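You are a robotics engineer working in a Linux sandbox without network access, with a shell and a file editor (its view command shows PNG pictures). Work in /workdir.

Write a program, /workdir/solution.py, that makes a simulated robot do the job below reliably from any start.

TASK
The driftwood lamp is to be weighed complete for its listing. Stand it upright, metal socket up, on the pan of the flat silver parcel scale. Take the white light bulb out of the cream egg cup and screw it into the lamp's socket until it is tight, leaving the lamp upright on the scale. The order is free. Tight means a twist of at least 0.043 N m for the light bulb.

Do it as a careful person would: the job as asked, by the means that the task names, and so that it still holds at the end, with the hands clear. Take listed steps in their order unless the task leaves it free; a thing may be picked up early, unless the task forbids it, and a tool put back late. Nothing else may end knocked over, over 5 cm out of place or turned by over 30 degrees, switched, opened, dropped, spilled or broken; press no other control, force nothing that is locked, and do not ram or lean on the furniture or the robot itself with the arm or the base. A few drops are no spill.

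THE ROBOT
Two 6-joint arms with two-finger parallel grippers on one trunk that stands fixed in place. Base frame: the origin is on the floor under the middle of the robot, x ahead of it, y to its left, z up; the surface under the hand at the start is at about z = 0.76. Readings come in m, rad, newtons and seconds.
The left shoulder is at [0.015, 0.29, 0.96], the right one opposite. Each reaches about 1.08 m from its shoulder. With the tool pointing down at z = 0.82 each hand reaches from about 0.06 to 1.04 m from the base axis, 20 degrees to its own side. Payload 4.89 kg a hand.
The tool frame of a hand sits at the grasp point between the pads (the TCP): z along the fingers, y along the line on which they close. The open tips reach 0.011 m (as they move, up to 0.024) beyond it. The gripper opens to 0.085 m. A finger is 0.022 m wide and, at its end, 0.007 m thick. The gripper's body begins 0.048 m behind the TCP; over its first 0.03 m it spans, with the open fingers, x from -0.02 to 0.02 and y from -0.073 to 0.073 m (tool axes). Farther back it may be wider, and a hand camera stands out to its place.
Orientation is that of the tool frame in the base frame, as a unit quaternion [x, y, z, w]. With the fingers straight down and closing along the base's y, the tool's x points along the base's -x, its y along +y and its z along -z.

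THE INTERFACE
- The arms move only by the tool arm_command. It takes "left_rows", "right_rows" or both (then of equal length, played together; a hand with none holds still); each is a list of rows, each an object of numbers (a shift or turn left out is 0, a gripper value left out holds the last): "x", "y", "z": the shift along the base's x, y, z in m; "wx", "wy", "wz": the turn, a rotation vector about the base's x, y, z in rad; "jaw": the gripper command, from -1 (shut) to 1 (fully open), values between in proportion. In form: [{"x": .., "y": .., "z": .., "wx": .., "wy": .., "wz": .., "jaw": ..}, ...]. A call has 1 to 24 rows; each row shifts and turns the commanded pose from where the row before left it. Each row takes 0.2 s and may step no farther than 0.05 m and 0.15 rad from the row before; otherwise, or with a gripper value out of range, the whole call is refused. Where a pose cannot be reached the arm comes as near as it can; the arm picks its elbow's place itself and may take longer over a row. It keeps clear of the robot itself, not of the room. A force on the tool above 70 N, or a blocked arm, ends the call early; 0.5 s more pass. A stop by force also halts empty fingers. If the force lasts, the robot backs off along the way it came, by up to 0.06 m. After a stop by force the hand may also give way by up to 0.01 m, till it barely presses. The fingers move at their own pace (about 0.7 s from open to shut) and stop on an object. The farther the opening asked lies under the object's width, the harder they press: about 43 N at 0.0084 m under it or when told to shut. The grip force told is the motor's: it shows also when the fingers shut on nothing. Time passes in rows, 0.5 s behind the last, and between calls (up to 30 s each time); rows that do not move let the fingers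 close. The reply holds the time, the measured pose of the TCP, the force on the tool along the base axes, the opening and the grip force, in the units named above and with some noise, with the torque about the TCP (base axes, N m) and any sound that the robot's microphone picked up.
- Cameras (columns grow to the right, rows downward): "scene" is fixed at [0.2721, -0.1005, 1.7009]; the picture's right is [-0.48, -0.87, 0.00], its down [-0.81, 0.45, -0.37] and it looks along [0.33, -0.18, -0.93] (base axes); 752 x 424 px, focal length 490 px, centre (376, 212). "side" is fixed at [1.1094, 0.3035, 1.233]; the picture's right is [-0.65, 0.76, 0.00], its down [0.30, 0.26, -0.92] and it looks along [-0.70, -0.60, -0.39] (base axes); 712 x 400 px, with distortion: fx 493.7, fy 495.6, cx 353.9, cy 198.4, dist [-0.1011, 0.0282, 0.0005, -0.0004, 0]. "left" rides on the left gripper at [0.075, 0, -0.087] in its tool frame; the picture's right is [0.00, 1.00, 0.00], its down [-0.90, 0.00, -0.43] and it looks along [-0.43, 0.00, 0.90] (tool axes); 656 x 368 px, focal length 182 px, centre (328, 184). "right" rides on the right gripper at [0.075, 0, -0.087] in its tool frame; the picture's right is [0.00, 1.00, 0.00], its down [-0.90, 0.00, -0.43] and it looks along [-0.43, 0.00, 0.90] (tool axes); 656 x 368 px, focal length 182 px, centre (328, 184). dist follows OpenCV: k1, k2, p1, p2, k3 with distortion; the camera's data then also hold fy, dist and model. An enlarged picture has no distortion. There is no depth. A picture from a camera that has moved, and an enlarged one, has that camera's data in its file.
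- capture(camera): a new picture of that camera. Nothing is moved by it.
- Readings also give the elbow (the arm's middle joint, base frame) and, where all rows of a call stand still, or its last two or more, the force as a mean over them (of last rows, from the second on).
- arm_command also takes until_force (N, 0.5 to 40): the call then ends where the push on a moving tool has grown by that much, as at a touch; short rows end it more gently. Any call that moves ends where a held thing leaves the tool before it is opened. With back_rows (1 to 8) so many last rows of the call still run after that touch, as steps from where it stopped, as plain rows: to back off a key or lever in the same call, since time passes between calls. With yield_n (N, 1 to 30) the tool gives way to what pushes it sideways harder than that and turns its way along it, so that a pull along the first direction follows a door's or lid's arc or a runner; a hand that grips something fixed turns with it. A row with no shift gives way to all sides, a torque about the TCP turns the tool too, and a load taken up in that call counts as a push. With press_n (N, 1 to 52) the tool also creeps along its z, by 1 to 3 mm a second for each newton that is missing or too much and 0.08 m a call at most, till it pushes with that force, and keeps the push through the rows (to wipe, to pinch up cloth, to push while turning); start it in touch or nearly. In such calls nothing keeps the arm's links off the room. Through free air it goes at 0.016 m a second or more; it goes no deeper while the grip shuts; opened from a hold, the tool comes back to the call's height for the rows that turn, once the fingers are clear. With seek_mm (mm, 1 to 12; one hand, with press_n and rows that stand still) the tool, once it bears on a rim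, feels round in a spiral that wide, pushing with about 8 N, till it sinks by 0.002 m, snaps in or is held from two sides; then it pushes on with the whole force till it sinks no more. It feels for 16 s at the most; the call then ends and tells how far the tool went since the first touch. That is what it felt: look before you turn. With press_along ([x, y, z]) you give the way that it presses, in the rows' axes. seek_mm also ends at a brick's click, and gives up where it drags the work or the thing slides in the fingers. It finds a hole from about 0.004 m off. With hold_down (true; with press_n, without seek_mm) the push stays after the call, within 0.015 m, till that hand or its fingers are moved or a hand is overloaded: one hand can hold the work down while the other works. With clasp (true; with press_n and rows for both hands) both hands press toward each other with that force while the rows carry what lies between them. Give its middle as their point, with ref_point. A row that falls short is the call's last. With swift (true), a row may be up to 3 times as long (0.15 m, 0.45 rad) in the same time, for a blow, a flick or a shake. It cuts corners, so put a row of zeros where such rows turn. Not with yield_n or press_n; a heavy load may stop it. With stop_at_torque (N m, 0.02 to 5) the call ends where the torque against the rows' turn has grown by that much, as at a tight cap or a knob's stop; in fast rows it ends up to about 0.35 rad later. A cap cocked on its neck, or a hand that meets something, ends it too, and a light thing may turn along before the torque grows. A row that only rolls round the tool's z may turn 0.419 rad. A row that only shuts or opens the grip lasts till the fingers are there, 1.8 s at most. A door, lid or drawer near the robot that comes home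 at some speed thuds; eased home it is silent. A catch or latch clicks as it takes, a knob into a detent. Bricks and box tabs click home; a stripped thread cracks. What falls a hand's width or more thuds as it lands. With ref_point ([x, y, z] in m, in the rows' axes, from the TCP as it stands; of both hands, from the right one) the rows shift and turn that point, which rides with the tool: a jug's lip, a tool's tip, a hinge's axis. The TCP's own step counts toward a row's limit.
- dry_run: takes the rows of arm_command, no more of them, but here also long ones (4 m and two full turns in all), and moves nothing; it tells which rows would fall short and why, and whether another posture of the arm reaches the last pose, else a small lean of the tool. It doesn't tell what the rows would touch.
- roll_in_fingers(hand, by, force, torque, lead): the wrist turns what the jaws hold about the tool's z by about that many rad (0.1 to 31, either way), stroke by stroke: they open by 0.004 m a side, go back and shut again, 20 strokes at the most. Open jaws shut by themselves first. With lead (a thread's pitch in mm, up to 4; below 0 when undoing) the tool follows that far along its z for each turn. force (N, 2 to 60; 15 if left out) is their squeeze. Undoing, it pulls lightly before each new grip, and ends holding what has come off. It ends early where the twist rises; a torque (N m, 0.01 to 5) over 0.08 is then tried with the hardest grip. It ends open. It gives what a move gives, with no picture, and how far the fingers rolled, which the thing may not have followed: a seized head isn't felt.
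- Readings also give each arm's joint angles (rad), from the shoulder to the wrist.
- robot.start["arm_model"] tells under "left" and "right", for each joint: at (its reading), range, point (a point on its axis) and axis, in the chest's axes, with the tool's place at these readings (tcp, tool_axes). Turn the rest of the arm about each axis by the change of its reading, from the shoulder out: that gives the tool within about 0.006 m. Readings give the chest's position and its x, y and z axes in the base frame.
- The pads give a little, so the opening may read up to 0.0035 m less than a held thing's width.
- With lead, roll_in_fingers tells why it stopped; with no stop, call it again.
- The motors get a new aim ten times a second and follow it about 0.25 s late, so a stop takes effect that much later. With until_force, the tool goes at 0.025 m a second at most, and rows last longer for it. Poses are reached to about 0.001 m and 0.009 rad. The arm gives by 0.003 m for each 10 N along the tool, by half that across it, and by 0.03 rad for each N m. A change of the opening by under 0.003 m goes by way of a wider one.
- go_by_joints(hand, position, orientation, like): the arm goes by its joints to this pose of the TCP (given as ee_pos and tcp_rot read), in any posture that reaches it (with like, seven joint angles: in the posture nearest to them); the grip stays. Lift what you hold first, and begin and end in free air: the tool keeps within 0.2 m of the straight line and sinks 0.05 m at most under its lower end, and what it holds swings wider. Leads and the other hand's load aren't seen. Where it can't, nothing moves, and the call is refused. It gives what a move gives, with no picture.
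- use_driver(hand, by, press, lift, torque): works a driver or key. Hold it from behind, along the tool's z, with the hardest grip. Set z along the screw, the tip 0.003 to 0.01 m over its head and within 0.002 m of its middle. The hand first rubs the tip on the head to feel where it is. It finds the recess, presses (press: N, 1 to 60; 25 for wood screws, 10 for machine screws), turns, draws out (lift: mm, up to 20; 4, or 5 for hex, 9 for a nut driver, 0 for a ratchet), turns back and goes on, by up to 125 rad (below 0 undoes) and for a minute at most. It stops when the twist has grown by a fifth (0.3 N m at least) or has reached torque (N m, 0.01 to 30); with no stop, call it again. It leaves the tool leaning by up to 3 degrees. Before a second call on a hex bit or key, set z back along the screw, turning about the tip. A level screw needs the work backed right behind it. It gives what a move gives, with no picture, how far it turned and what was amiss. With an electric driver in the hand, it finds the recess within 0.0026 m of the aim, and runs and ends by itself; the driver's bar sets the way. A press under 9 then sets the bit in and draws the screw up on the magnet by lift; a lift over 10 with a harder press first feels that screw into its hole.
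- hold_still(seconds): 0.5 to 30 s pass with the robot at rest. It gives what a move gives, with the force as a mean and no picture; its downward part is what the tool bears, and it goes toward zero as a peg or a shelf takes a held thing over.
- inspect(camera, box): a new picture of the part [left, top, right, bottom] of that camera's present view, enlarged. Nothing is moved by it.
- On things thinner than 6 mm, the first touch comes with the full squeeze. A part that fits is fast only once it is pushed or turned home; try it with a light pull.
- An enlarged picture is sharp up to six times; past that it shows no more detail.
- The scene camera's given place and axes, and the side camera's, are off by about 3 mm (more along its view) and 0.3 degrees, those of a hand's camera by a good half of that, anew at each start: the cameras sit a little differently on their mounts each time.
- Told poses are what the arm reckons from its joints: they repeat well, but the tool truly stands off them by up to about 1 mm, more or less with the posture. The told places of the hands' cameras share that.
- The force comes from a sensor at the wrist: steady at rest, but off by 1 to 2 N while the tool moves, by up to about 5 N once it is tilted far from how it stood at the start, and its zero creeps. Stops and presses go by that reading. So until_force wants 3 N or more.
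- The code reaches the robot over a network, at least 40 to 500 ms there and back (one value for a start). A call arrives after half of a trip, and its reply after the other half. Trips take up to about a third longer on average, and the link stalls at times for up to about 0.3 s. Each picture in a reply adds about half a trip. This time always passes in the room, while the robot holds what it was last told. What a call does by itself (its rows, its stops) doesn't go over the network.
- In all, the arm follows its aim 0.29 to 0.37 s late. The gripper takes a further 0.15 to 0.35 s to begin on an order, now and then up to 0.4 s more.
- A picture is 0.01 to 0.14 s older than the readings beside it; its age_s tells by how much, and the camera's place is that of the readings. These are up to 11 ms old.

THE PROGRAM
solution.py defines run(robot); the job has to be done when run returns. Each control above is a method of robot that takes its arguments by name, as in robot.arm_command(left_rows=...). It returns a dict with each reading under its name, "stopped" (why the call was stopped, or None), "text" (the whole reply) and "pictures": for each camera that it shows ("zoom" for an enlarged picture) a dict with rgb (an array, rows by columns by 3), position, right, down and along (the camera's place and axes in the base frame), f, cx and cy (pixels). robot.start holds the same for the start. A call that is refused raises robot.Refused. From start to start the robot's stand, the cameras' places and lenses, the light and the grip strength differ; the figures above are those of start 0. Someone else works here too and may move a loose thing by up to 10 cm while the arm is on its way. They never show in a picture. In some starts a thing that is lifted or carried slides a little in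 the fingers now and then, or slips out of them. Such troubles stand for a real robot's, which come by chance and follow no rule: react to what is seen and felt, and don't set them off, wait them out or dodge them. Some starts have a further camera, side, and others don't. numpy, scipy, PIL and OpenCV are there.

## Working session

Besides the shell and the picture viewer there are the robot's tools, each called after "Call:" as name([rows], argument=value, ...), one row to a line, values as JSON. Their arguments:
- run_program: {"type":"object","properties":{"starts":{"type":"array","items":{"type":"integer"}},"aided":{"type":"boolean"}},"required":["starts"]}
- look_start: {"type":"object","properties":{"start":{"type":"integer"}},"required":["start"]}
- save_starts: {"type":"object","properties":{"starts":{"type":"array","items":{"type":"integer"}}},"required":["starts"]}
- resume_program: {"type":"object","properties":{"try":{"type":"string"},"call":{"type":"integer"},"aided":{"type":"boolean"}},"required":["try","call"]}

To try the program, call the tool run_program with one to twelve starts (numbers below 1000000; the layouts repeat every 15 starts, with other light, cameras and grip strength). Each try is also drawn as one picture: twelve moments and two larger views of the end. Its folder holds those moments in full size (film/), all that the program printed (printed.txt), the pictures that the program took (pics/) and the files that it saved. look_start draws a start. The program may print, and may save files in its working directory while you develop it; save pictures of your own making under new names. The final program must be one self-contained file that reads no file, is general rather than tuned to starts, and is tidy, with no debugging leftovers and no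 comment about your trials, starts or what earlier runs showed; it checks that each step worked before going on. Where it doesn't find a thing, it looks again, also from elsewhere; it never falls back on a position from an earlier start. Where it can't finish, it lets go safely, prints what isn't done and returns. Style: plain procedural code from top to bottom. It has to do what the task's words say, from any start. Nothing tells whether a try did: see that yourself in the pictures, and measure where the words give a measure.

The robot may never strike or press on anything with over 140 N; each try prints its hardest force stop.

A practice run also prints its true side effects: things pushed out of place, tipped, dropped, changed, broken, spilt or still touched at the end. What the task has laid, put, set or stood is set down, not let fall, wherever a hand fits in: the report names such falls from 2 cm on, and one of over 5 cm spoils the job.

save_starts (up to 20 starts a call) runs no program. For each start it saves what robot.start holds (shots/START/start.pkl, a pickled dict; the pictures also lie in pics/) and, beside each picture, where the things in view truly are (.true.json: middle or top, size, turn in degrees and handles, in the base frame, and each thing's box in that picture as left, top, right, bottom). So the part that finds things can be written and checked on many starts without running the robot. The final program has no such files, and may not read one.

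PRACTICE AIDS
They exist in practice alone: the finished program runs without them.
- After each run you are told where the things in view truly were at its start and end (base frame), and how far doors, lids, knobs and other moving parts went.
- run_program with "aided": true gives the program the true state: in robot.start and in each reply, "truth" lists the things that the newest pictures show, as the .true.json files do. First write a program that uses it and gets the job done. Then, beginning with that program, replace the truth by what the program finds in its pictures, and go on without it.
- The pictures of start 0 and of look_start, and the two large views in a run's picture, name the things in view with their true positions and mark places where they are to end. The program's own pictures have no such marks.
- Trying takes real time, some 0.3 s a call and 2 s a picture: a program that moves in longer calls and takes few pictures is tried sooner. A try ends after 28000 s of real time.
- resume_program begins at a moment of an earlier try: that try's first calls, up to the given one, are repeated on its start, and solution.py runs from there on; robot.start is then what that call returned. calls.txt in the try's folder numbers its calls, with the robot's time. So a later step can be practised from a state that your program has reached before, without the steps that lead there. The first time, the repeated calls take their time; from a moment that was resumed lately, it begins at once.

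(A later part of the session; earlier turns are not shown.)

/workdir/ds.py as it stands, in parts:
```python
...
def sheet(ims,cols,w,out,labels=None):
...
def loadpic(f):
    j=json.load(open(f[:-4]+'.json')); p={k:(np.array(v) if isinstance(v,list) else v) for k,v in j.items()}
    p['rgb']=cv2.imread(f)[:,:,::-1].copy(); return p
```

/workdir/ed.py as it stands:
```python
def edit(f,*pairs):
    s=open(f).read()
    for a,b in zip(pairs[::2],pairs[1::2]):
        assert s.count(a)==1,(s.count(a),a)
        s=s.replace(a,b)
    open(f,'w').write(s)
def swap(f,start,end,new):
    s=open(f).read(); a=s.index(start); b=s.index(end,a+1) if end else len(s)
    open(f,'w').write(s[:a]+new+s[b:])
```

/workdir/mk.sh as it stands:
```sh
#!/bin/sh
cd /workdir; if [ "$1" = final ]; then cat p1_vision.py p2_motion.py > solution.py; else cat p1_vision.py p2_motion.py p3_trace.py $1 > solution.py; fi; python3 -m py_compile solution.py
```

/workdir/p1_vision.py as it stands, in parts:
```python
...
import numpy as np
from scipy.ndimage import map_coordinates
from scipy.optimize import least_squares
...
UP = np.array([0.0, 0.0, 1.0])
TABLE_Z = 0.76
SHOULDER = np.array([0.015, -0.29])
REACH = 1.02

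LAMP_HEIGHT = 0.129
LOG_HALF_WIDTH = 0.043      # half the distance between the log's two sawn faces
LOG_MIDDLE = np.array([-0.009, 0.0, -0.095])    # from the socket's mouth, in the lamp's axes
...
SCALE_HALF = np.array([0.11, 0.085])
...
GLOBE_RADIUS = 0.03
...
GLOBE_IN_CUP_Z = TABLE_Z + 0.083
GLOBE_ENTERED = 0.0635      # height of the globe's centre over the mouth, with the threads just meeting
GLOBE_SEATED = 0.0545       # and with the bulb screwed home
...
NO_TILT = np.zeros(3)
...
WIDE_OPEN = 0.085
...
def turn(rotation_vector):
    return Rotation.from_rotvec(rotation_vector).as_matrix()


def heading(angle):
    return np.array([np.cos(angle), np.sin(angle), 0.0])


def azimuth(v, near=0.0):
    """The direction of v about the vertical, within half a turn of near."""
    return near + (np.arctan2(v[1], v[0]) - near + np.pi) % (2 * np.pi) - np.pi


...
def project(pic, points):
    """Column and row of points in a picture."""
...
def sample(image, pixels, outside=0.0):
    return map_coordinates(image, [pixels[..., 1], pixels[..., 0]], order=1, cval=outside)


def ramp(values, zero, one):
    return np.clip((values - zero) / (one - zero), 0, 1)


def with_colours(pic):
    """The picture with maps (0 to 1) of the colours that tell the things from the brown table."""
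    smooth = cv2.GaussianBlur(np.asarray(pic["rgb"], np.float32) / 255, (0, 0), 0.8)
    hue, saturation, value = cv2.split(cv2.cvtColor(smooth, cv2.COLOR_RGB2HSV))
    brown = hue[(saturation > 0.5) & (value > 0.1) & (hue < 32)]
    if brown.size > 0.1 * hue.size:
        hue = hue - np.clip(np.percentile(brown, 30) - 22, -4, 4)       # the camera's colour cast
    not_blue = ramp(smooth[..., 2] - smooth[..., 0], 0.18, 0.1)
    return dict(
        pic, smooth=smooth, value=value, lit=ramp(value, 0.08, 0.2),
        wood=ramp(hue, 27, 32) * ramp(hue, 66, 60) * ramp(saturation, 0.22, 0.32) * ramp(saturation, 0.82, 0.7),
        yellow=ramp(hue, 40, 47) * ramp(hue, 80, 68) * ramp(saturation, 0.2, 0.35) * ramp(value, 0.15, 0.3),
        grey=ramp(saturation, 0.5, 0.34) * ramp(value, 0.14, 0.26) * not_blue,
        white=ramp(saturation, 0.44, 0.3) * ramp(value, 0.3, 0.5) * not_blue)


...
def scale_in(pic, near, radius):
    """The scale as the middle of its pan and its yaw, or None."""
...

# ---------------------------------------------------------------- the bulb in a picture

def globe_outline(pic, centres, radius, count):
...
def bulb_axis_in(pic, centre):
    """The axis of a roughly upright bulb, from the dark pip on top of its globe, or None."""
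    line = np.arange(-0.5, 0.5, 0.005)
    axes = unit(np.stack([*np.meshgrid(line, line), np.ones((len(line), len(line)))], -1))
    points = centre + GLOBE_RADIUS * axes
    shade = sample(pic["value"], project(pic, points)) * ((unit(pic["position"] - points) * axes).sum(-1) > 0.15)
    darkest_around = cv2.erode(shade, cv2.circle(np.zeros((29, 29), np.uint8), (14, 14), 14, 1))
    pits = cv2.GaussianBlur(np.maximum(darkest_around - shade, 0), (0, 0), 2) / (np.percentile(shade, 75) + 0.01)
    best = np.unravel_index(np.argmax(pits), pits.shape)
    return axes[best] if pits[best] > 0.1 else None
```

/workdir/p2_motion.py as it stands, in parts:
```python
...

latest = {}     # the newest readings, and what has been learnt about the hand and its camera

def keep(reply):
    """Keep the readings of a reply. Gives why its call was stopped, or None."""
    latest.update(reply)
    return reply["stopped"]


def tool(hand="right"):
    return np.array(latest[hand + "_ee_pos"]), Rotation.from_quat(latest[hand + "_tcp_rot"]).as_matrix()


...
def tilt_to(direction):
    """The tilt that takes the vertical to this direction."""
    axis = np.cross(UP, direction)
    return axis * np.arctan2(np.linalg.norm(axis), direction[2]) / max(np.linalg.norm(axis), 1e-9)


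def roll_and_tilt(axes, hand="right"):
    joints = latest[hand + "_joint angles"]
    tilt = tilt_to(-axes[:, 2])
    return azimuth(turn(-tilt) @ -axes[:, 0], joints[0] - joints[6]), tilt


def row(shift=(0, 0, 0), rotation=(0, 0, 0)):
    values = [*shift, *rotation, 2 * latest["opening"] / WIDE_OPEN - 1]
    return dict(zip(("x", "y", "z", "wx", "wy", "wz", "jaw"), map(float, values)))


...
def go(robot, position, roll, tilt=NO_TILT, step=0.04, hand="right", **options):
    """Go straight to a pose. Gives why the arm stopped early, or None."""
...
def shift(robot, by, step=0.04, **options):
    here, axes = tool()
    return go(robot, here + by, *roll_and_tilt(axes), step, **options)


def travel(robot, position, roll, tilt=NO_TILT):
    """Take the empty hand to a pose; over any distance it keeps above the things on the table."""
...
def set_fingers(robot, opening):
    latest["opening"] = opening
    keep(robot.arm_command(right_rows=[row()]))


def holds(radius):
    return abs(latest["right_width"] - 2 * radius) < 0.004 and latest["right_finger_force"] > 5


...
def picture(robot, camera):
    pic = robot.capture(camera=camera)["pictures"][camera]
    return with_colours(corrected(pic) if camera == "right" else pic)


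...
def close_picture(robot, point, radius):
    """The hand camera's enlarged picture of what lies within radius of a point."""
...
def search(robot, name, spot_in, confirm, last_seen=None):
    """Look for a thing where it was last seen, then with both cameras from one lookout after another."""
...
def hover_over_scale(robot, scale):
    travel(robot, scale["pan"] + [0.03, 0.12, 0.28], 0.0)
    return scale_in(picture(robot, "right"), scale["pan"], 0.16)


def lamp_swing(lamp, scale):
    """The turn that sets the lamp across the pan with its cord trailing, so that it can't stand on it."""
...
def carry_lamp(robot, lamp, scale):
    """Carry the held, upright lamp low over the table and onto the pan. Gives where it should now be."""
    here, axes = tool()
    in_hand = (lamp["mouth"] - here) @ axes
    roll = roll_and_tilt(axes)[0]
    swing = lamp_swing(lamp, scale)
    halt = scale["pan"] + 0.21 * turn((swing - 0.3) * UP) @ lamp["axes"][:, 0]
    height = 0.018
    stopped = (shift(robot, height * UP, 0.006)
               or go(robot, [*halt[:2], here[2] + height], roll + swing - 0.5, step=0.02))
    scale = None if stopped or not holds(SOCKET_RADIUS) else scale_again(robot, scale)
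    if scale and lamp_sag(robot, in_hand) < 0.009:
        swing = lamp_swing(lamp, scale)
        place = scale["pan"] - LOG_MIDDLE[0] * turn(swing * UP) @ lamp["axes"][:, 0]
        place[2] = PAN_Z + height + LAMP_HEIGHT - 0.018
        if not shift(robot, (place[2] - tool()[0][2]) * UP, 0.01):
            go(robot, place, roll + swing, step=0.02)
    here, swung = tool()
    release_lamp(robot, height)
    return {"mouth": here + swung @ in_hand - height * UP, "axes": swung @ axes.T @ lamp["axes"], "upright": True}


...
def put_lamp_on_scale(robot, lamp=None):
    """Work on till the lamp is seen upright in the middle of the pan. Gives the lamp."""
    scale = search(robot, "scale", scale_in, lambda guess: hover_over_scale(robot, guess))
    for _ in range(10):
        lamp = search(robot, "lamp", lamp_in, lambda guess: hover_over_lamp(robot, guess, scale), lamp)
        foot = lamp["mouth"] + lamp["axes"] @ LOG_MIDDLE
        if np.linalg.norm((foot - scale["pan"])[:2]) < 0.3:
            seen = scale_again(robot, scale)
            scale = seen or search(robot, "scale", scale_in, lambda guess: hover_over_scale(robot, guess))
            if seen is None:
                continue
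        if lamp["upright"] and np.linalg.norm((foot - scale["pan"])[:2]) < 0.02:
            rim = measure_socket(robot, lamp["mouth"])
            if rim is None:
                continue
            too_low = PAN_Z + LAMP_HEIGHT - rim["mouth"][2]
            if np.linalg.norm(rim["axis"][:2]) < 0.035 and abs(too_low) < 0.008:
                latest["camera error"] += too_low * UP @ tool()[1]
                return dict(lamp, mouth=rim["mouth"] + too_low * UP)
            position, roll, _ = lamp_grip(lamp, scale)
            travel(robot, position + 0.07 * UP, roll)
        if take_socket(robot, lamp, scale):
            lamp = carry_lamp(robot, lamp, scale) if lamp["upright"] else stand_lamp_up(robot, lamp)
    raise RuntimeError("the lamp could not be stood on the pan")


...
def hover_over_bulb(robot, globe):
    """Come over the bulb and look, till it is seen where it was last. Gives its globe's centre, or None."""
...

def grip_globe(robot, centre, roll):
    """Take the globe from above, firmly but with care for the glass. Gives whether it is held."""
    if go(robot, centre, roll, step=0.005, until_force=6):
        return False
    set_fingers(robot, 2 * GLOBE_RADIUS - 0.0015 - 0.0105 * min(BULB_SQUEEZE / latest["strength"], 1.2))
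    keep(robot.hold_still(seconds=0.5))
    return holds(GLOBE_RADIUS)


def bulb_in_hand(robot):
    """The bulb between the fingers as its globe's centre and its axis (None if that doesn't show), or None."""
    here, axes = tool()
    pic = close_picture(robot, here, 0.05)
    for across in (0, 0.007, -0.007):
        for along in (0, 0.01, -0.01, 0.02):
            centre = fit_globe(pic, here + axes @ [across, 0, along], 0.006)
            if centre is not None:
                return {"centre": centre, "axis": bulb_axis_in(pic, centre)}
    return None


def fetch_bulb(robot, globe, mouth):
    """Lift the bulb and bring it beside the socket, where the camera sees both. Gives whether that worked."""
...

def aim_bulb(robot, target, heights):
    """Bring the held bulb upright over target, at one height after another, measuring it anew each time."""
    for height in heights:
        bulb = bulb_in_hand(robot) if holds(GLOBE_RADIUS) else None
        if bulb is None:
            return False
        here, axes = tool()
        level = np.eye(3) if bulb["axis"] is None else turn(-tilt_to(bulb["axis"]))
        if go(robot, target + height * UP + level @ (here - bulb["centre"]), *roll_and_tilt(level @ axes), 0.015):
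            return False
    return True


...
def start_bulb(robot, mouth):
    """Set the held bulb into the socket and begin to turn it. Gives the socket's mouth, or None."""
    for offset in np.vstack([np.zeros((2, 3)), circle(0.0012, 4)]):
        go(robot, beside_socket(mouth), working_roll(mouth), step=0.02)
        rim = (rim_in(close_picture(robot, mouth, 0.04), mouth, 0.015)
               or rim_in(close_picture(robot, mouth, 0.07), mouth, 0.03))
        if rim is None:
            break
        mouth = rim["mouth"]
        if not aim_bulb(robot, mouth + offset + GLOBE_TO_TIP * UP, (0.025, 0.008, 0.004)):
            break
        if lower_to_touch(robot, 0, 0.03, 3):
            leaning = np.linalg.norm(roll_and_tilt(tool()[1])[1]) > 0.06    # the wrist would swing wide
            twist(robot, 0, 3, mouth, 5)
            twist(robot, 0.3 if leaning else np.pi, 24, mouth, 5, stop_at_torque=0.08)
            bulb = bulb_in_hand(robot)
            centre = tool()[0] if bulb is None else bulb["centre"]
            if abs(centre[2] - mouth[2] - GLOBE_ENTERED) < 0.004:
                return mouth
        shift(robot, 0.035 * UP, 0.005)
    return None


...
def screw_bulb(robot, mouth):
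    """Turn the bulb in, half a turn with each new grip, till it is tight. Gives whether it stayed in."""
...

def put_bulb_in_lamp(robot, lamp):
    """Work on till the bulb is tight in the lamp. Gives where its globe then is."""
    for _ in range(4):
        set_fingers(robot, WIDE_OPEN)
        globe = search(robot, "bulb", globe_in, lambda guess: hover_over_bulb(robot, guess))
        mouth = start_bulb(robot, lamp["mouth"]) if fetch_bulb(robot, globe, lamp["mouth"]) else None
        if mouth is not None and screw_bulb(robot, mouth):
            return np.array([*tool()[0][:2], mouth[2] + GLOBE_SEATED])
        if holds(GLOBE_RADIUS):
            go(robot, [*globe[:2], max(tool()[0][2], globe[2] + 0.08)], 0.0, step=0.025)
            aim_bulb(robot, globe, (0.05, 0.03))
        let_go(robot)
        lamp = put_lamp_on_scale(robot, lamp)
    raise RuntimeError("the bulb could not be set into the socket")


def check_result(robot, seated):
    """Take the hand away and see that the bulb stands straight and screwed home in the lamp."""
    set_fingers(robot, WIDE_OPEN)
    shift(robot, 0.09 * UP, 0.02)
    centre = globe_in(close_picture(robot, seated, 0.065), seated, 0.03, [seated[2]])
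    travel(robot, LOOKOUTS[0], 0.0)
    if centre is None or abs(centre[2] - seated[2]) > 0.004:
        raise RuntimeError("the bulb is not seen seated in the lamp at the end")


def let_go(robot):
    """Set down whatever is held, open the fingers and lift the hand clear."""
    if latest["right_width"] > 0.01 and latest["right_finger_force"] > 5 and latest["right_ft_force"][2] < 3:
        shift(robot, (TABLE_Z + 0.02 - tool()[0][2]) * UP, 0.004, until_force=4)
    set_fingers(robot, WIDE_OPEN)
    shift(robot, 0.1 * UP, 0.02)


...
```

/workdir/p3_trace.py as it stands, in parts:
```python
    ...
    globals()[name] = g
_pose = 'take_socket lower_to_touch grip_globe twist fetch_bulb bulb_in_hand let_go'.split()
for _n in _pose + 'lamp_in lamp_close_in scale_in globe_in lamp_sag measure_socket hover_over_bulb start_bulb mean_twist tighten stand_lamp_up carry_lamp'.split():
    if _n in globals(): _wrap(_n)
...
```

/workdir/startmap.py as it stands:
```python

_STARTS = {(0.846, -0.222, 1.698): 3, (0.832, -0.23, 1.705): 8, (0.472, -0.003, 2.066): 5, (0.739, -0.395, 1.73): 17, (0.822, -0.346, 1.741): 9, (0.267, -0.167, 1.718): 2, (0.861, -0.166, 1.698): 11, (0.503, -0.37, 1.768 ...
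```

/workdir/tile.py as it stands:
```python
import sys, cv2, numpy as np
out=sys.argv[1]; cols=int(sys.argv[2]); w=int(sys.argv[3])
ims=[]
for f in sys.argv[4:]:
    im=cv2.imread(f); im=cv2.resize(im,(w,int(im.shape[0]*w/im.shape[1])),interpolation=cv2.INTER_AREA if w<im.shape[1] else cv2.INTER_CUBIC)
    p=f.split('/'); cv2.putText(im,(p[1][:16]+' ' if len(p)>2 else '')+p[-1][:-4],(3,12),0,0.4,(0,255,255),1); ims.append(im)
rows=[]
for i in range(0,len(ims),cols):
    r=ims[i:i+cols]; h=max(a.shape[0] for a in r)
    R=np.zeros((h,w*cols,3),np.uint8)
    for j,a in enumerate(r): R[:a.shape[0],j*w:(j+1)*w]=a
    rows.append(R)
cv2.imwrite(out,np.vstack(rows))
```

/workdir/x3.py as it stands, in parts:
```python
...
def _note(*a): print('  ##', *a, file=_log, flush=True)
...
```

```bash
cd /workdir && cp p1_vision.py my/p1_v1.py && cp p2_motion.py my/p2_v1.py && python3 - <<'EOF'
from ed import *
edit('p1_vision.py',
'''        wood=ramp(hue''','''        table=ramp(saturation, 0.5, 0.6) * ramp(hue, 38, 32),
        wood=ramp(hue''',
'''# ---------------------------------------------------------------- the bulb in a picture
''','''def table_edge_in(pic, near):
    """How far to the right of this point, and of those ahead of it, the table's top goes on (a y)."""
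    ys = near[1] - np.arange(0, 0.25, 0.003)
    points = np.stack(np.broadcast_arrays(near[0] + np.linspace(-0.1, 0.3, 40), ys[:, None], TABLE_Z), -1)
    return ys[sample(pic["table"], project(pic, points)).mean(1) > 0.3].min(initial=near[1] - SCALE_HALF[0])


# ---------------------------------------------------------------- the bulb in a picture
''')
EOF
cat > t7.py <<'EOF'
from ds import *
import p1_vision as v
ims=[];lab=[]
for d in sorted(glob.glob('runs/009_*')+glob.glob('runs/010_*')+glob.glob('runs/016_*')):
    for f in sorted(glob.glob(d+'/pics/0[012]*_right.png')):
        p=loadpic(f)
        if abs(p['position'][2]-1.145)<0.006 and p['position'][1]<-0.33 and '000_' not in f and '001_' not in f:
            p=v.with_colours(p); s=v.scale_in(p,p['position']+[0.045,-0.12,0],0.16)
            e=v.table_edge_in(p,s['pan']); print(d[14:],round((s['pan'][1]-e)*1000),end=' | ')
            if len(ims)<16: ims+=[p['rgb'],p['table']]; lab+=[d[5:]]*2
            break
sheet(ims[:8],4,320,'my/edge.png',lab)
EOF
python3 t7.py
```

```text
1 117 | 20 117 | 21 117 | 22 117 | 23 114 | 24 117 | 25 117 | 8 114 | 26 117 | 27 117 | 28 117 | 29 117 | 30 117 | 31 117 | 32 117 | 33 117 | 34 114 | 35 117 | 36 114 | 37 117 | 1 117 | 2 117 | 3 117 | 4 117 | 5 117 | 6 117 | 7 117 | 
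```

View /workdir/my/edge.png

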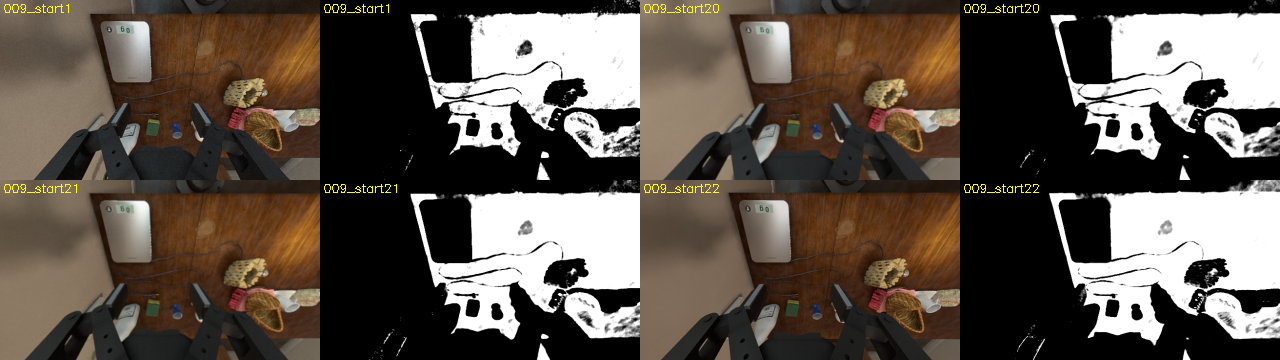

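```bash
cd /workdir && python3 - <<'EOF'
from ed import *
edit('p1_vision.py',
'''REACH = 1.02
''','''REACH = 1.02
FOREARM_ROOM = 0.126        # from the lamp to the table's right edge, where a wall may stand
''',
'''GLOBE_ENTERED =''','''LYING_BULB_RISE = 0.25      # of its axis, from the tip to the globe
GLOBE_ENTERED =''',
'''    """The axis of a roughly upright bulb, from the dark pip on top of its globe, or None."""''',
'''    """The axis of a roughly upright bulb, from the dark pip on its globe; the vertical if none shows."""''',
'''    return axes[best] if pits[best] > 0.1 else None
''','''    return axes[best] if pits[best] > 0.1 else UP


def lying_bulb_in(pic, centre):
    """The level direction from a lying bulb's tip to its globe, from where its pale neck and cap show."""
    angles = np.arange(0, 2 * np.pi, 0.02)
    frames = np.array([turn(angle * UP) @ turn([0, -LYING_BULB_RISE, 0]) for angle in angles])
    on, beside = (np.array([[-x, y, 0] for x in np.arange(0.04, 0.07, 0.003) for y in ys]) @ frames.swapaxes(1, 2)
                  for ys in (np.linspace(-0.012, 0.012, 7), (-0.024, -0.02, 0.02, 0.024)))
    pale = pic["grey"] + pic["white"]
    scores = sample(pale, project(pic, centre + on)).mean(1) - sample(pale, project(pic, centre + beside)).mean(1)
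    return heading(angles[np.argmax(gaussian_filter1d(scores, 3, mode="wrap"))])
''',
'import map_coordinates','import gaussian_filter1d, map_coordinates')

edit('p2_motion.py',
'''    return scale_in(picture(robot, "right"), scale["pan"], 0.16)


def lamp_swing''','''    pic = picture(robot, "right")
    latest["table edge"] = table_edge_in(pic, scale["pan"])
    return scale_in(pic, scale["pan"], 0.16)


def lamp_spot(scale):
    """The middle of the pan, or as near to it as leaves the forearm room."""
    return scale["pan"] + [0, np.clip(latest["table edge"] + FOREARM_ROOM - scale["pan"][1], 0, 0.035), 0]


def lamp_swing''',
'''        place = scale["pan"] - LOG_MIDDLE[0]''','''        place = lamp_spot(scale) - LOG_MIDDLE[0]''',
'''        foot = lamp["mouth"] + lamp["axes"] @ LOG_MIDDLE
''','''        foot = lamp["mouth"] + lamp["axes"] @ LOG_MIDDLE
        latest.setdefault("cleared place", foot)
''',
'''np.linalg.norm((foot - scale["pan"])[:2]) < 0.02:''','''np.linalg.norm((foot - lamp_spot(scale))[:2]) < 0.015:''',
'''what has been learnt about the hand and its camera''','''what has been learnt about the hand, its camera and the table''',
'''def grip_globe(robot, centre, roll):
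    """Take the globe from above, firmly but with care for the glass. Gives whether it is held."""
    if go(robot, centre, roll, step=0.005, until_force=6):''','''def grip_globe(robot, centre, roll, tilt=NO_TILT):
    """Take the globe, firmly but with care for the glass. Gives whether it is held."""
    if go(robot, centre, roll, tilt, 0.005, until_force=6):''',
'''its globe's centre and its axis (None if that doesn't show), or None."""''','''its globe's centre and its axis, or None."""''',
'''def aim_bulb(robot, target, heights):
    """Bring the held bulb upright over target, at one height after another, measuring it anew each time."""
''','''def aim_bulb(robot, target, heights, sideways):
    """Bring the held bulb upright over target, at one height after another, measuring it anew each time.

    Gives whether that worked, without the hand leaning to its right by more than sideways.
    """
''',
'''        level = np.eye(3) if bulb["axis"] is None else turn(-tilt_to(bulb["axis"]))
        if go(robot, target + height * UP + level @ (here - bulb["centre"]), *roll_and_tilt(level @ axes), 0.015):
''','''        level = turn(-tilt_to(bulb["axis"]))
        position = target + height * UP + level @ (here - bulb["centre"])
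        roll, tilt = roll_and_tilt(level @ axes)
        if tilt[0] > sideways or go(robot, position, roll, tilt, 0.015):
''',
'''(0.025, 0.008, 0.004)):''','''(0.025, 0.008, 0.004), 0.06):''')
swap('p2_motion.py','def put_bulb_in_lamp','def check_result','''def return_bulb(robot, cup, tilt=NO_TILT):
    """Stand the held bulb in the egg cup again, where it can be taken afresh."""
    height = max(tool()[0][2], cup[2] + 0.08)
    shift(robot, (height - tool()[0][2]) * UP, 0.015)
    if holds(GLOBE_RADIUS) and not go(robot, [*cup[:2], height], 0.0, tilt, 0.025):
        aim_bulb(robot, cup, (0.05, 0.04), 0.5)


def rescue_bulb(robot, globe, cup):
    """Take a fallen bulb toward the egg cup: first to a clear place, so laid that a leaning hand can right it."""
    top = lying_bulb_in(close_picture(robot, globe, 0.09), globe)
    handy, lean = 2.2, 0.65
    roll = azimuth(top, handy)
    if abs(roll - handy) < 0.4:
        tilt = lean * np.cross(UP, top)
        travel(robot, globe + 0.09 * turn(tilt) @ UP, roll, tilt)
        if grip_globe(robot, globe, roll, tilt):
            return_bulb(robot, cup, np.array([0, lean + LYING_BULB_RISE - np.pi / 2, 0]))
        return
    swing = handy - roll
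    roll = min((azimuth(side * top, -swing / 2) for side in (1, -1)), key=lambda r: abs(r + swing / 2))
    travel(robot, globe + 0.08 * UP, roll)
    if grip_globe(robot, globe, roll) and not shift(robot, 0.06 * UP, 0.015):
        go(robot, [*latest["cleared place"][:2], globe[2] + 0.06], roll + swing, step=0.025)


def put_bulb_in_lamp(robot, lamp):
    """Work on till the bulb is tight in the lamp. Gives where its globe then is."""
    set_fingers(robot, WIDE_OPEN)
    for attempt in range(8):
        globe = search(robot, "bulb", globe_in, lambda guess: hover_over_bulb(robot, guess))
        if attempt == 0:
            cup = np.array([*globe[:2], GLOBE_IN_CUP_Z])
        if globe[2] < GLOBE_IN_CUP_Z - 0.025:
            rescue_bulb(robot, globe, cup)
            let_go(robot)
            continue
        mouth = start_bulb(robot, lamp["mouth"]) if fetch_bulb(robot, globe, lamp["mouth"]) else None
        if mouth is not None and screw_bulb(robot, mouth):
            return np.array([*tool()[0][:2], mouth[2] + GLOBE_SEATED])
        if holds(GLOBE_RADIUS):
            return_bulb(robot, cup)
        let_go(robot)
        lamp = put_lamp_on_scale(robot, lamp)
    raise RuntimeError("the bulb could not be set into the socket")


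''')
edit('p3_trace.py',"lamp_in lamp_close_in","lying_bulb_in lamp_spot lamp_in lamp_close_in", "bulb_in_hand let_go","bulb_in_hand let_go return_bulb rescue_bulb")
EOF
cat >> x3.py <<'EOF'
def _drop(within, nth, frac, opening):
    f = globals()['follow']; n = [0]
    def g(robot, poses, hand="right", **k):
        if any(fr.function == within for fr in _ins.stack(0)):
            n[0] += 1
            if n[0] == nth:
                m = max(1, int(len(poses) * frac)); o = latest['opening']
                part = [tool(), *poses[:m + 3]]; rows = []
                for i, (a, b) in enumerate(zip(part, part[1:])):
                    if i >= m - 1: latest['opening'] = opening
                    rows.append(row(b[0] - a[0], Rotation.from_matrix(b[1] @ a[1].T).as_rotvec()))
                keep(robot.arm_command(right_rows=rows)); _note('drop', within, tool()[0])
                keep(robot.hold_still(seconds=0.5)); set_fingers(robot, o)
                return "the held thing left the tool"
        return f(robot, poses, hand, **k)
    globals()['follow'] = g
_cp = close_picture
def _lb(f=lying_bulb_in):
    def g(pic, c):
        _note('truth', [(t['centre'], t['yaw'], t['tilt']) for t in latest.get('truth', []) if t['name'] == 'light bulb'])
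        return f(pic, c)
    return g
lying_bulb_in = _lb()
EOF
cat > plan.py <<'EOF'
PLAN = {
 9: [(_drop,'fetch_bulb',3,0.3,0.075)],
 10: [(_drop,'fetch_bulb',3,0.6,0.075)],
 11: [(_drop,'fetch_bulb',4,0.2,0.075)],
 6: [(_slip,'fetch_bulb',2,1.0,0.075)],
}
EOF
./mk.sh "startmap.py x3.py plan.py"
```

```text
(no output)
```

Call:
run_program(starts=[9,10,11,6], aided=true)

```text
start 9: the program ran to its end; ended at 416 s after 228 calls; force stops 0; side effects: none; picture: runs/018_start9/film.png
truly, at the start (base frame, m): driftwood lamp middle [0.639, 0.006, 0.803], turned 178.0 degrees; parcel scale pan top [0.503, -0.5, 0.778], turned -90.0 degrees; lamp switch middle [0.631, 0.036, 0.806], slid to 0.0 (shut 0.0, open 0.007); woven basket middle [0.819, 0.127, 0.847], turned -90.0 degrees; lamp cord middle [0.648, -0.345, 0.764]; plastic wrap middle [0.813, 0.279, 0.798]; towel tassel middle [0.751, 0.047, 0.782]; fringed towel middle [0.812, 0.125, 0.78], its own corners [[0.87, 0.186, 0.783], [0.872, 0.063, 0.776], [0.879, 0.064, 0.797], [0.875, 0.186, 0.793]], 26% lying open; espresso cup middle [0.801, 0.279, 0.797], turned -90.0 degrees; towel tassel middle [0.763, 0.041, 0.778]; parcel scale middle [0.485, -0.5, 0.769], turned -90.0 degrees; round wooden tray middle [0.817, 0.12, 0.771], turned -90.0 degrees; towel tassel middle [0.781, 0.037, 0.78]; square saucer middle [0.813, 0.278, 0.767], turned -88.0 degrees; towel tassel middle [0.796, 0.036, 0.782]; towel tassel middle [0.815, 0.036, 0.782]
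truly, at the end (base frame, m): driftwood lamp middle [0.506, -0.487, 0.843], turned 98.0 degrees; parcel scale pan top [0.503, -0.5, 0.778], turned -90.0 degrees; light bulb middle [0.504, -0.478, 0.938], turned -173.0 degrees; coffee mug middle [0.519, 0.546, 0.819], turned -90.0 degrees; lamp switch middle [0.501, -0.479, 0.872], slid to 0.0 (shut 0.0, open 0.007); footed bowl middle [0.628, 0.462, 0.794], turned -90.0 degrees; china coaster middle [0.518, 0.556, 0.766], turned -90.0 degrees; lamp cord middle [0.63, -0.389, 0.767]; parcel scale middle [0.485, -0.5, 0.769], turned -90.0 degrees; smoked glass leaf dish middle [0.674, 0.578, 0.772], turned -90.0 degrees
truly, parts that move: lamp switch slides from 0 (shut) to 7 (open) mm: 0 at the start, 0 to 0 on the way, 0 at the end; parcel scale tare button slides from 0 (shut) to 2 (open) mm: -0 at the start, -0 to -0 on the way, -0 at the end; spray cleaner trigger turns from 0 (shut) to 20 (open) degrees: -0 at the start, -0 to -0 on the way, -0 at the end; centre contact slides from 0 (shut) to 2 (open) mm: -0 at the start, -0 to 1.2 on the way, 1.2 at the end
Done: the lamp stands on the scale with its bulb screwed tight.

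start 10: the program ran to its end; ended at 465 s after 215 calls; force stops 0; side effects: none; picture: runs/018_start10/film.png
truly, at the start (base frame, m): driftwood lamp middle [0.689, -0.044, 0.803], turned 178.0 degrees; parcel scale pan top [0.553, -0.55, 0.778], turned -90.0 degrees; parcel scale middle [0.535, -0.55, 0.769], turned -90.0 degrees; lamp cord middle [0.698, -0.395, 0.764]; parcel scale tare button middle [0.449, -0.605, 0.779], slid to -0.0 (shut 0.0, open 0.002); towel tassel middle [0.801, -0.003, 0.782]; towel tassel middle [0.813, -0.009, 0.778]; lamp plug middle [0.835, -0.46, 0.769], turned 0.0 degrees; woven basket middle [0.869, 0.077, 0.847], turned -90.0 degrees; towel tassel middle [0.831, -0.013, 0.78]; towel tassel middle [0.846, -0.014, 0.782]; fringed towel middle [0.861, 0.075, 0.78], its own corners [[0.92, 0.136, 0.783], [0.922, 0.013, 0.776], [0.929, 0.014, 0.797], [0.925, 0.136, 0.793]], 26% lying open; towel tassel middle [0.865, -0.014, 0.782]; round wooden tray middle [0.867, 0.07, 0.771], turned -90.0 degrees; towel tassel middle [0.882, -0.014, 0.782]; plastic wrap middle [0.863, 0.229, 0.798]
truly, at the end (base frame, m): driftwood lamp middle [0.558, -0.545, 0.843], turned 86.0 degrees; parcel scale pan top [0.553, -0.55, 0.778], turned -90.0 degrees; coffee mug middle [0.569, 0.496, 0.819], turned -90.0 degrees; light bulb middle [0.559, -0.536, 0.938], turned -157.0 degrees; china coaster middle [0.568, 0.506, 0.766], turned -90.0 degrees; footed bowl middle [0.678, 0.412, 0.794], turned -90.0 degrees; lamp switch middle [0.555, -0.536, 0.872], slid to 0.0 (shut 0.0, open 0.007); right long flap middle [0.585, 0.744, 0.931], turned to 104.0 degrees (shut 0.0, open 150.0)
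truly, parts that move: parcel scale tare button slides from 0 (shut) to 2 (open) mm: -0 at the start, -0 to -0 on the way, -0 at the end; right long flap turns from 0 (shut) to 150 (open) degrees: 104 at the start, 104 to 104 on the way, 104 at the end; lamp switch slides from 0 (shut) to 7 (open) mm: 0 at the start, 0 to 0 on the way, 0 at the end; centre contact slides from 0 (shut) to 2 (open) mm: -0 at the start, -0 to 1.2 on the way, 1.2 at the end
Done: the lamp stands on the scale with its bulb screwed tight.

start 11: the program ran to its end; ended at 403 s after 217 calls; force stops 0; side effects: none; picture: runs/018_start11/film.png
truly, at the start (base frame, m): driftwood lamp middle [0.639, -0.044, 0.803], turned 178.0 degrees; parcel scale pan top [0.503, -0.55, 0.778], turned -90.0 degrees; parcel scale middle [0.485, -0.55, 0.769], turned -90.0 degrees; lamp switch middle [0.631, -0.014, 0.806], slid to 0.0 (shut 0.0, open 0.007); parcel scale tare button middle [0.399, -0.605, 0.779], slid to -0.0 (shut 0.0, open 0.002); lamp cord middle [0.648, -0.395, 0.764]; towel tassel middle [0.751, -0.003, 0.782]; woven basket middle [0.819, 0.078, 0.847], turned -90.0 degrees; towel tassel middle [0.763, -0.008, 0.778]; towel tassel middle [0.781, -0.013, 0.78]; towel tassel middle [0.796, -0.014, 0.782]; lamp plug middle [0.785, -0.46, 0.769], turned 0.0 degrees; fringed towel middle [0.811, 0.075, 0.78], its own corners [[0.87, 0.136, 0.783], [0.872, 0.013, 0.776], [0.879, 0.014, 0.797], [0.875, 0.136, 0.793]], 26% lying open; towel tassel middle [0.815, -0.014, 0.782]; round wooden tray middle [0.816, 0.07, 0.771], turned -90.0 degrees; plastic wrap middle [0.813, 0.229, 0.798]
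truly, at the end (base frame, m): driftwood lamp middle [0.507, -0.537, 0.843], turned 100.0 degrees; parcel scale pan top [0.503, -0.55, 0.778], turned -90.0 degrees; china egg cup middle [0.844, -0.222, 0.781], turned -93.0 degrees; coffee mug middle [0.519, 0.496, 0.819], turned -90.0 degrees; blue egg cup middle [0.88, -0.335, 0.791], turned -90.0 degrees; light bulb middle [0.654, -0.248, 0.785], turned 96.0 degrees; china coaster middle [0.518, 0.506, 0.766], turned -90.0 degrees; footed bowl middle [0.627, 0.413, 0.794], turned -90.0 degrees; towel tassel middle [0.832, -0.014, 0.782]; towel tassel middle [0.847, -0.013, 0.781]; towel tassel middle [0.815, -0.014, 0.782]; towel tassel middle [0.796, -0.014, 0.782]; towel tassel middle [0.866, -0.009, 0.778]; towel tassel middle [0.781, -0.013, 0.78]; towel tassel middle [0.763, -0.008, 0.778]; towel tassel middle [0.751, -0.003, 0.782]
truly, parts that move: lamp switch slides from 0 (shut) to 7 (open) mm: 0 at the start, 0 to 0 on the way, 0 at the end; parcel scale tare button slides from 0 (shut) to 2 (open) mm: -0 at the start, -0 to -0 on the way, -0 at the end; spray cleaner trigger turns from 0 (shut) to 20 (open) degrees: -0 at the start, -0 to -0 on the way, -0 at the end; centre contact slides from 0 (shut) to 2 (open) mm: -0 at the start, -0 to -0 on the way, -0 at the end
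Not done: the bulb is not tight in the lamp (the bulb could not be set into the socket).

start 6: the program ran to its end; ended at 307 s after 173 calls; force stops 0; side effects: none; picture: runs/018_start6/film.png
truly, at the start (base frame, m): driftwood lamp middle [0.639, 0.006, 0.803], turned 178.0 degrees; parcel scale pan top [0.503, -0.5, 0.778], turned -90.0 degrees; lamp switch middle [0.631, 0.036, 0.806], slid to 0.0 (shut 0.0, open 0.007); woven basket middle [0.819, 0.128, 0.847], turned -90.0 degrees; towel tassel middle [0.751, 0.047, 0.782]; towel tassel middle [0.763, 0.042, 0.778]; fringed towel middle [0.811, 0.125, 0.78], its own corners [[0.87, 0.186, 0.783], [0.872, 0.063, 0.776], [0.879, 0.064, 0.797], [0.875, 0.186, 0.793]], 26% lying open; towel tassel middle [0.781, 0.037, 0.78]; parcel scale middle [0.485, -0.5, 0.769], turned -90.0 degrees; towel tassel middle [0.796, 0.036, 0.782]; round wooden tray middle [0.816, 0.12, 0.771], turned -90.0 degrees; towel tassel middle [0.815, 0.036, 0.782]; plastic wrap middle [0.813, 0.279, 0.798]; towel tassel middle [0.832, 0.036, 0.782]; espresso cup middle [0.801, 0.279, 0.797], turned -90.0 degrees; lamp cord middle [0.648, -0.345, 0.764]
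truly, at the end (base frame, m): driftwood lamp middle [0.502, -0.492, 0.843], turned 96.0 degrees; parcel scale pan top [0.503, -0.5, 0.778], turned -90.0 degrees; light bulb middle [0.501, -0.483, 0.938], turned 87.0 degrees; coffee mug middle [0.519, 0.546, 0.819], turned -90.0 degrees; lamp switch middle [0.497, -0.483, 0.872], slid to 0.0 (shut 0.0, open 0.007); footed bowl middle [0.627, 0.463, 0.794], turned -90.0 degrees; china coaster middle [0.518, 0.556, 0.766], turned -90.0 degrees; lamp cord middle [0.632, -0.39, 0.767]; parcel scale middle [0.485, -0.5, 0.769], turned -90.0 degrees; smoked glass leaf dish middle [0.674, 0.578, 0.772], turned -90.0 degrees
truly, parts that move: lamp switch slides from 0 (shut) to 7 (open) mm: 0 at the start, 0 to 0 on the way, 0 at the end; parcel scale tare button slides from 0 (shut) to 2 (open) mm: -0 at the start, -0 to -0 on the way, -0 at the end; spray cleaner trigger turns from 0 (shut) to 20 (open) degrees: -0 at the start, -0 to -0 on the way, -0 at the end; centre contact slides from 0 (shut) to 2 (open) mm: -0 at the start, -0 to 1.2 on the way, 1.2 at the end
Done: the lamp stands on the scale with its bulb screwed tight.
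```

```bash
cd /workdir && for s in 9 10 11; do echo == $s; grep -E "##|!!|lying_bulb|return_bulb|rescue|let_go|bulb_in_hand" runs/018_start$s/log.txt | sed 's/ F\[.*//' | head -$([ $s = 11 ] && echo 24 || echo 13) | cut -c1-150; done
```

```text
== 9
  ## drop fetch_bulb [ 0.7418 -0.2647  0.9016]
 119.5 let_go -> None @[0.7417, -0.2643, 1.0022] w0.0853 0.1
  ## truth [([0.661, -0.198, 0.785], 66.0, 77)]
 154.4  lying_bulb_in -> [-0.269  -0.9631  0.    ]
 171.9 rescue_bulb -> None @[0.6346, -0.0248, 0.8493] w0.0601 34.7
 176.3 let_go -> None @[0.6355, -0.0249, 0.948] w0.0853 0.0
  ## truth [([0.651, -0.062, 0.784], -27.0, 76)]
 186.1  lying_bulb_in -> [ 0.3407 -0.9402  0.    ]
 205.6 rescue_bulb -> None @[0.635, -0.0251, 0.8494] w0.0601 34.0
 210.0 let_go -> None @[0.6355, -0.0254, 0.9491] w0.0853 0.2
  ## truth [([0.627, -0.011, 0.784], 172.0, 76)]
 220.0  lying_bulb_in -> [-0.6204  0.7843  0.    ]
 241.7   bulb_in_hand -> None @[0.8488, -0.1694, 0.9226] w0.0596 24.4
== 10
  ## drop fetch_bulb [ 0.7391 -0.3667  0.9018]
 141.8 let_go -> None @[0.7393, -0.3665, 1.002] w0.0848 0.0
  ## truth [([0.825, -0.374, 0.784], 26.0, 76)]
 186.2  lying_bulb_in -> [ 0.6944 -0.7196  0.    ]
 206.2 rescue_bulb -> None @[0.6863, -0.0732, 0.8495] w0.0595 24.5
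 214.5 let_go -> None @[0.6863, -0.0734, 0.8897] w0.0848 0.0
  ## truth [([0.7, -0.092, 0.784], -163.0, 75)]
 228.6  lying_bulb_in -> [-0.6204  0.7843  0.    ]
 252.9   bulb_in_hand -> None @[0.9007, -0.222, 0.9224] w0.0595 23.9
 252.9  return_bulb -> None @[0.9007, -0.222, 0.9224] w0.0595 23.9
 252.9 rescue_bulb -> None @[0.9007, -0.222, 0.9224] w0.0595 23.9
 264.5 let_go -> None @[0.9006, -0.2214, 0.9427] w0.0848 0.1
 297.8  bulb_in_hand -> {centre=[ 0.6243 -0.5344  1.0125] axis=[-0.005  -0.015   0.9999]} @[0.6241, -0.5337, 1.0134] w0.0595 24.5
== 11
  ## drop fetch_bulb [ 0.6145 -0.4648  0.9582]
 117.0 let_go -> None @[0.6143, -0.4642, 1.0588] w0.0851 0.0
  ## truth [([0.741, -0.474, 0.786], 34.0, 79)]
 149.3  lying_bulb_in -> [ 0.5035 -0.864   0.    ]
 168.0 rescue_bulb -> None @[0.6382, -0.072, 0.8495] w0.0597 32.4
 175.5 let_go -> None @[0.6378, -0.0721, 0.8847] w0.0851 0.1
  ## truth [([0.647, -0.09, 0.784], -141.0, 76)]
 184.8  lying_bulb_in -> [-0.4699  0.8827  0.    ]
 205.4   bulb_in_hand -> None @[0.8502, -0.2189, 0.9226] w0.0597 32.4
 205.4  return_bulb -> None @[0.8502, -0.2189, 0.9226] w0.0597 32.4
 205.4 rescue_bulb -> None @[0.8502, -0.2189, 0.9226] w0.0597 32.4
 213.8 let_go -> None @[0.8505, -0.2191, 0.9751] w0.0851 0.1
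  ## truth [([0.639, -0.285, 0.785], 114.0, 77)]
 223.6  lying_bulb_in -> [0.9359 0.3523 0.    ]
 237.8 rescue_bulb -> None @[0.6371, -0.0709, 0.8497] w0.0597 33.0
 245.0 let_go -> None @[0.6373, -0.071, 0.8904] w0.0851 0.2
  ## truth [([0.651, -0.09, 0.784], -141.0, 76)]
 257.2  lying_bulb_in -> [-0.5885  0.8085  0.    ]
 279.0   bulb_in_hand -> None @[0.8496, -0.2194, 0.923] w0.0597 32.4
 279.0  return_bulb -> None @[0.8496, -0.2194, 0.923] w0.0597 32.4
 279.0 rescue_bulb -> None @[0.8496, -0.2194, 0.923] w0.0597 32.4
 286.9 let_go -> None @[0.8497, -0.2192, 0.9712] w0.0851 0.2
  ## truth [([0.789, -0.352, 0.784], -129.0, 76)]
 296.7  lying_bulb_in -> [-0.7374  0.6755  0.    ]
```

```bash
cd /workdir && grep -E "rescue_bulb" runs/018_start9/log.txt | cut -c1-150; awk '$2>171 && $2<177' runs/018_start9/calls.txt; grep -E "hover_over_bulb|## truth" runs/018_start11/log.txt | sed -n 4,9p; cat > t8.py <<'EOF'
from ds import *
import p1_vision as v
ims=[];lab=[]
for d in ('runs/018_start11','runs/018_start9'):
    n=0
    for f in sorted(glob.glob(d+'/pics/*_zoom.png')):
        p=loadpic(f)
        lying = abs(p['position'][2]-0.957)<0.003 and p['f']<500
        lean = p['along'][2]>-0.6 and int(f.split('/')[-1][:3])>80
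        if (lying or lean) and n<(6 if d.endswith('11') else 3):
            n+=1; ims.append(f)
print(' '.join(ims))
EOF
python3 tile.py my/lying.png 5 256 $(python3 t8.py); python3 t8.py | tr ' ' '\n' | cut -d/ -f2,4 | tr '\n' ' '
```

```text
 171.9 rescue_bulb -> None @[0.6346, -0.0248, 0.8493] w0.0601 34.7 F[0.1, -0.6, -0.3] T[0.09, 0.01, -0.01]
 205.6 rescue_bulb -> None @[0.635, -0.0251, 0.8494] w0.0601 34.0 F[-0.3, -0.6, 0.0] T[0.12, -0.07, 0.01]
 241.7 rescue_bulb -> None @[0.8488, -0.1694, 0.9226] w0.0596 24.4 F[-2.0, -1.5, -0.4] T[0.19, -0.23, 0.09]
98 171.9 s arm_command
99 173.1 s arm_command
100 174.5 s arm_command
101 176.3 s arm_command
 184.8 hover_over_bulb -> [ 0.6365 -0.0706  0.7898]
  ## truth [([0.647, -0.09, 0.784], -141.0, 76)]
 223.6 hover_over_bulb -> [ 0.6592 -0.2771  0.7897]
  ## truth [([0.639, -0.285, 0.785], 114.0, 77)]
 257.2 hover_over_bulb -> [ 0.6374 -0.0717  0.7899]
  ## truth [([0.651, -0.09, 0.784], -141.0, 76)]
018_start11/112_zoom.png 018_start11/133_zoom.png 018_start11/142_zoom.png 018_start11/155_zoom.png 018_start11/175_zoom.png 018_start11/183_zoom.png 018_start9/113_zoom.png 018_start9/134_zoom.png 018_start9/154_zoom.png 
```

View /workdir/my/lying.png

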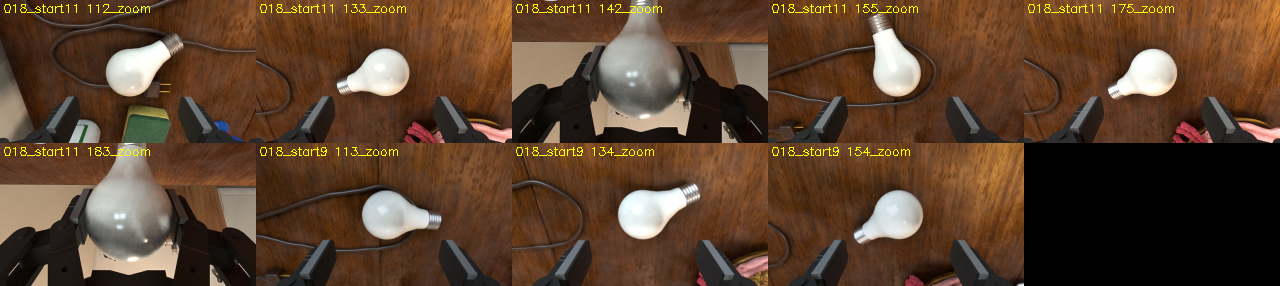

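```bash
cd /workdir && cat > x1.py <<'EOF'

def run(robot):
    latest.update({"opening": 0.052, "strength": 38, "camera error": np.zeros(3)})
    keep(robot.start)
    print('stop:', shift(robot, (TABLE_Z + 0.02 - tool()[0][2]) * UP, 0.004, until_force=4))
    print(tool()[0], latest['right_ft_force'], latest['right_width'], latest['right_finger_force'], latest['right_joint angles'], roll_and_tilt(tool()[1]))
    print([(t['name'], t['centre'], t['tilt']) for t in robot.capture(camera='right')['truth'] if t['name'] in ('light bulb', 'china egg cup')])
EOF
./mk.sh x1.py; awk '$2>204 && $2<206' runs/018_start11/calls.txt
```

```text
115 205.4 s arm_command
116 205.4 s inspect
```

Call:
resume_program(try="018_start9", call=98, aided=true)

```text
start 9: the program ran to its end; ended at 173 s after 2 calls; force stops 0; side effects: lamp/cap is still touched; picture: runs/019_start9/film.png
truly, at the start (base frame, m): driftwood lamp middle [0.639, 0.006, 0.803], turned 178.0 degrees; parcel scale pan top [0.503, -0.5, 0.778], turned -90.0 degrees; lamp switch middle [0.631, 0.036, 0.806], slid to 0.0 (shut 0.0, open 0.007); woven basket middle [0.819, 0.127, 0.847], turned -90.0 degrees; lamp cord middle [0.648, -0.345, 0.764]; plastic wrap middle [0.813, 0.279, 0.798]; towel tassel middle [0.751, 0.047, 0.782]; fringed towel middle [0.812, 0.125, 0.78], its own corners [[0.87, 0.186, 0.783], [0.872, 0.063, 0.776], [0.879, 0.064, 0.797], [0.875, 0.186, 0.793]], 26% lying open; espresso cup middle [0.801, 0.279, 0.797], turned -90.0 degrees; towel tassel middle [0.763, 0.041, 0.778]; parcel scale middle [0.485, -0.5, 0.769], turned -90.0 degrees; round wooden tray middle [0.817, 0.12, 0.771], turned -90.0 degrees; towel tassel middle [0.781, 0.037, 0.78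]; square saucer middle [0.813, 0.278, 0.767], turned -88.0 degrees; towel tassel middle [0.796, 0.036, 0.782]; towel tassel middle [0.815, 0.036, 0.782]
truly, at the end (base frame, m): driftwood lamp middle [0.506, -0.485, 0.843], turned 107.0 degrees; parcel scale pan top [0.503, -0.5, 0.778], turned -90.0 degrees; light bulb middle [0.635, -0.022, 0.813], turned -56.0 degrees; towel tassel middle [0.751, 0.047, 0.782]; towel tassel middle [0.763, 0.041, 0.778]; towel tassel middle [0.781, 0.037, 0.78]; towel tassel middle [0.796, 0.036, 0.782]; towel tassel middle [0.815, 0.036, 0.782]; towel tassel middle [0.832, 0.036, 0.782]; towel tassel middle [0.847, 0.037, 0.781]; fringed towel middle [0.812, 0.125, 0.78], its own corners [[0.87, 0.186, 0.783], [0.872, 0.063, 0.776], [0.879, 0.064, 0.797], [0.875, 0.186, 0.793]], 26% lying open; woven basket middle [0.819, 0.127, 0.847], turned -90.0 degrees; round wooden tray middle [0.817, 0.12, 0.771], turned -90.0 degrees; towel tassel middle [0.866, 0.041, 0.778]; china egg cup middle [0.85, -0.17, 0.781], turned -90.0 degrees; coffee mug middle [0.519, 0.546, 0.819], turned -90.0 degrees
truly, parts that move: lamp switch slides from 0 (shut) to 7 (open) mm: 0 at the start, 0 to 0 on the way, 0 at the end; parcel scale tare button slides from 0 (shut) to 2 (open) mm: -0 at the start, -0 to -0 on the way, -0 at the end; spray cleaner trigger turns from 0 (shut) to 20 (open) degrees: -0 at the start, -0 to -0 on the way, -0 at the end
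stop: stopped in row 3 (right hand): the force on the tool changed by as much as was asked; the commanded pose now lies on the row's line, as far along as the tool got
[ 0.635  -0.0251  0.8487] [0.0, -1.2, 0.5] 0.0601 34.8 [0.408, 0.639, 0.0, 1.499, 2.14, 1.569, 1.347] (np.float64(-0.9407178352642576), array([ 0.0036, -0.0018,  0.    ]))
[('light bulb', [0.635, -0.022, 0.813], 10), ('china egg cup', [0.85, -0.17, 0.781], 0)]
```

```bash
cd /workdir && cat > x1.py <<'EOF'

def run(robot):
    latest.update({"opening": 0.052, "strength": 38, "camera error": np.zeros(3)})
    keep(robot.start)
    print(tool()[0], latest['right_width'], latest['right_finger_force'], latest['right_joint angles'], roll_and_tilt(tool()[1]))
    print([(t['name'], t['centre'], t['tilt'], t['size']) for t in robot.capture(camera='right')['truth'] if t['name'] in ('light bulb', 'china egg cup')])
EOF
./mk.sh x1.py
```

```text
(no output)
```

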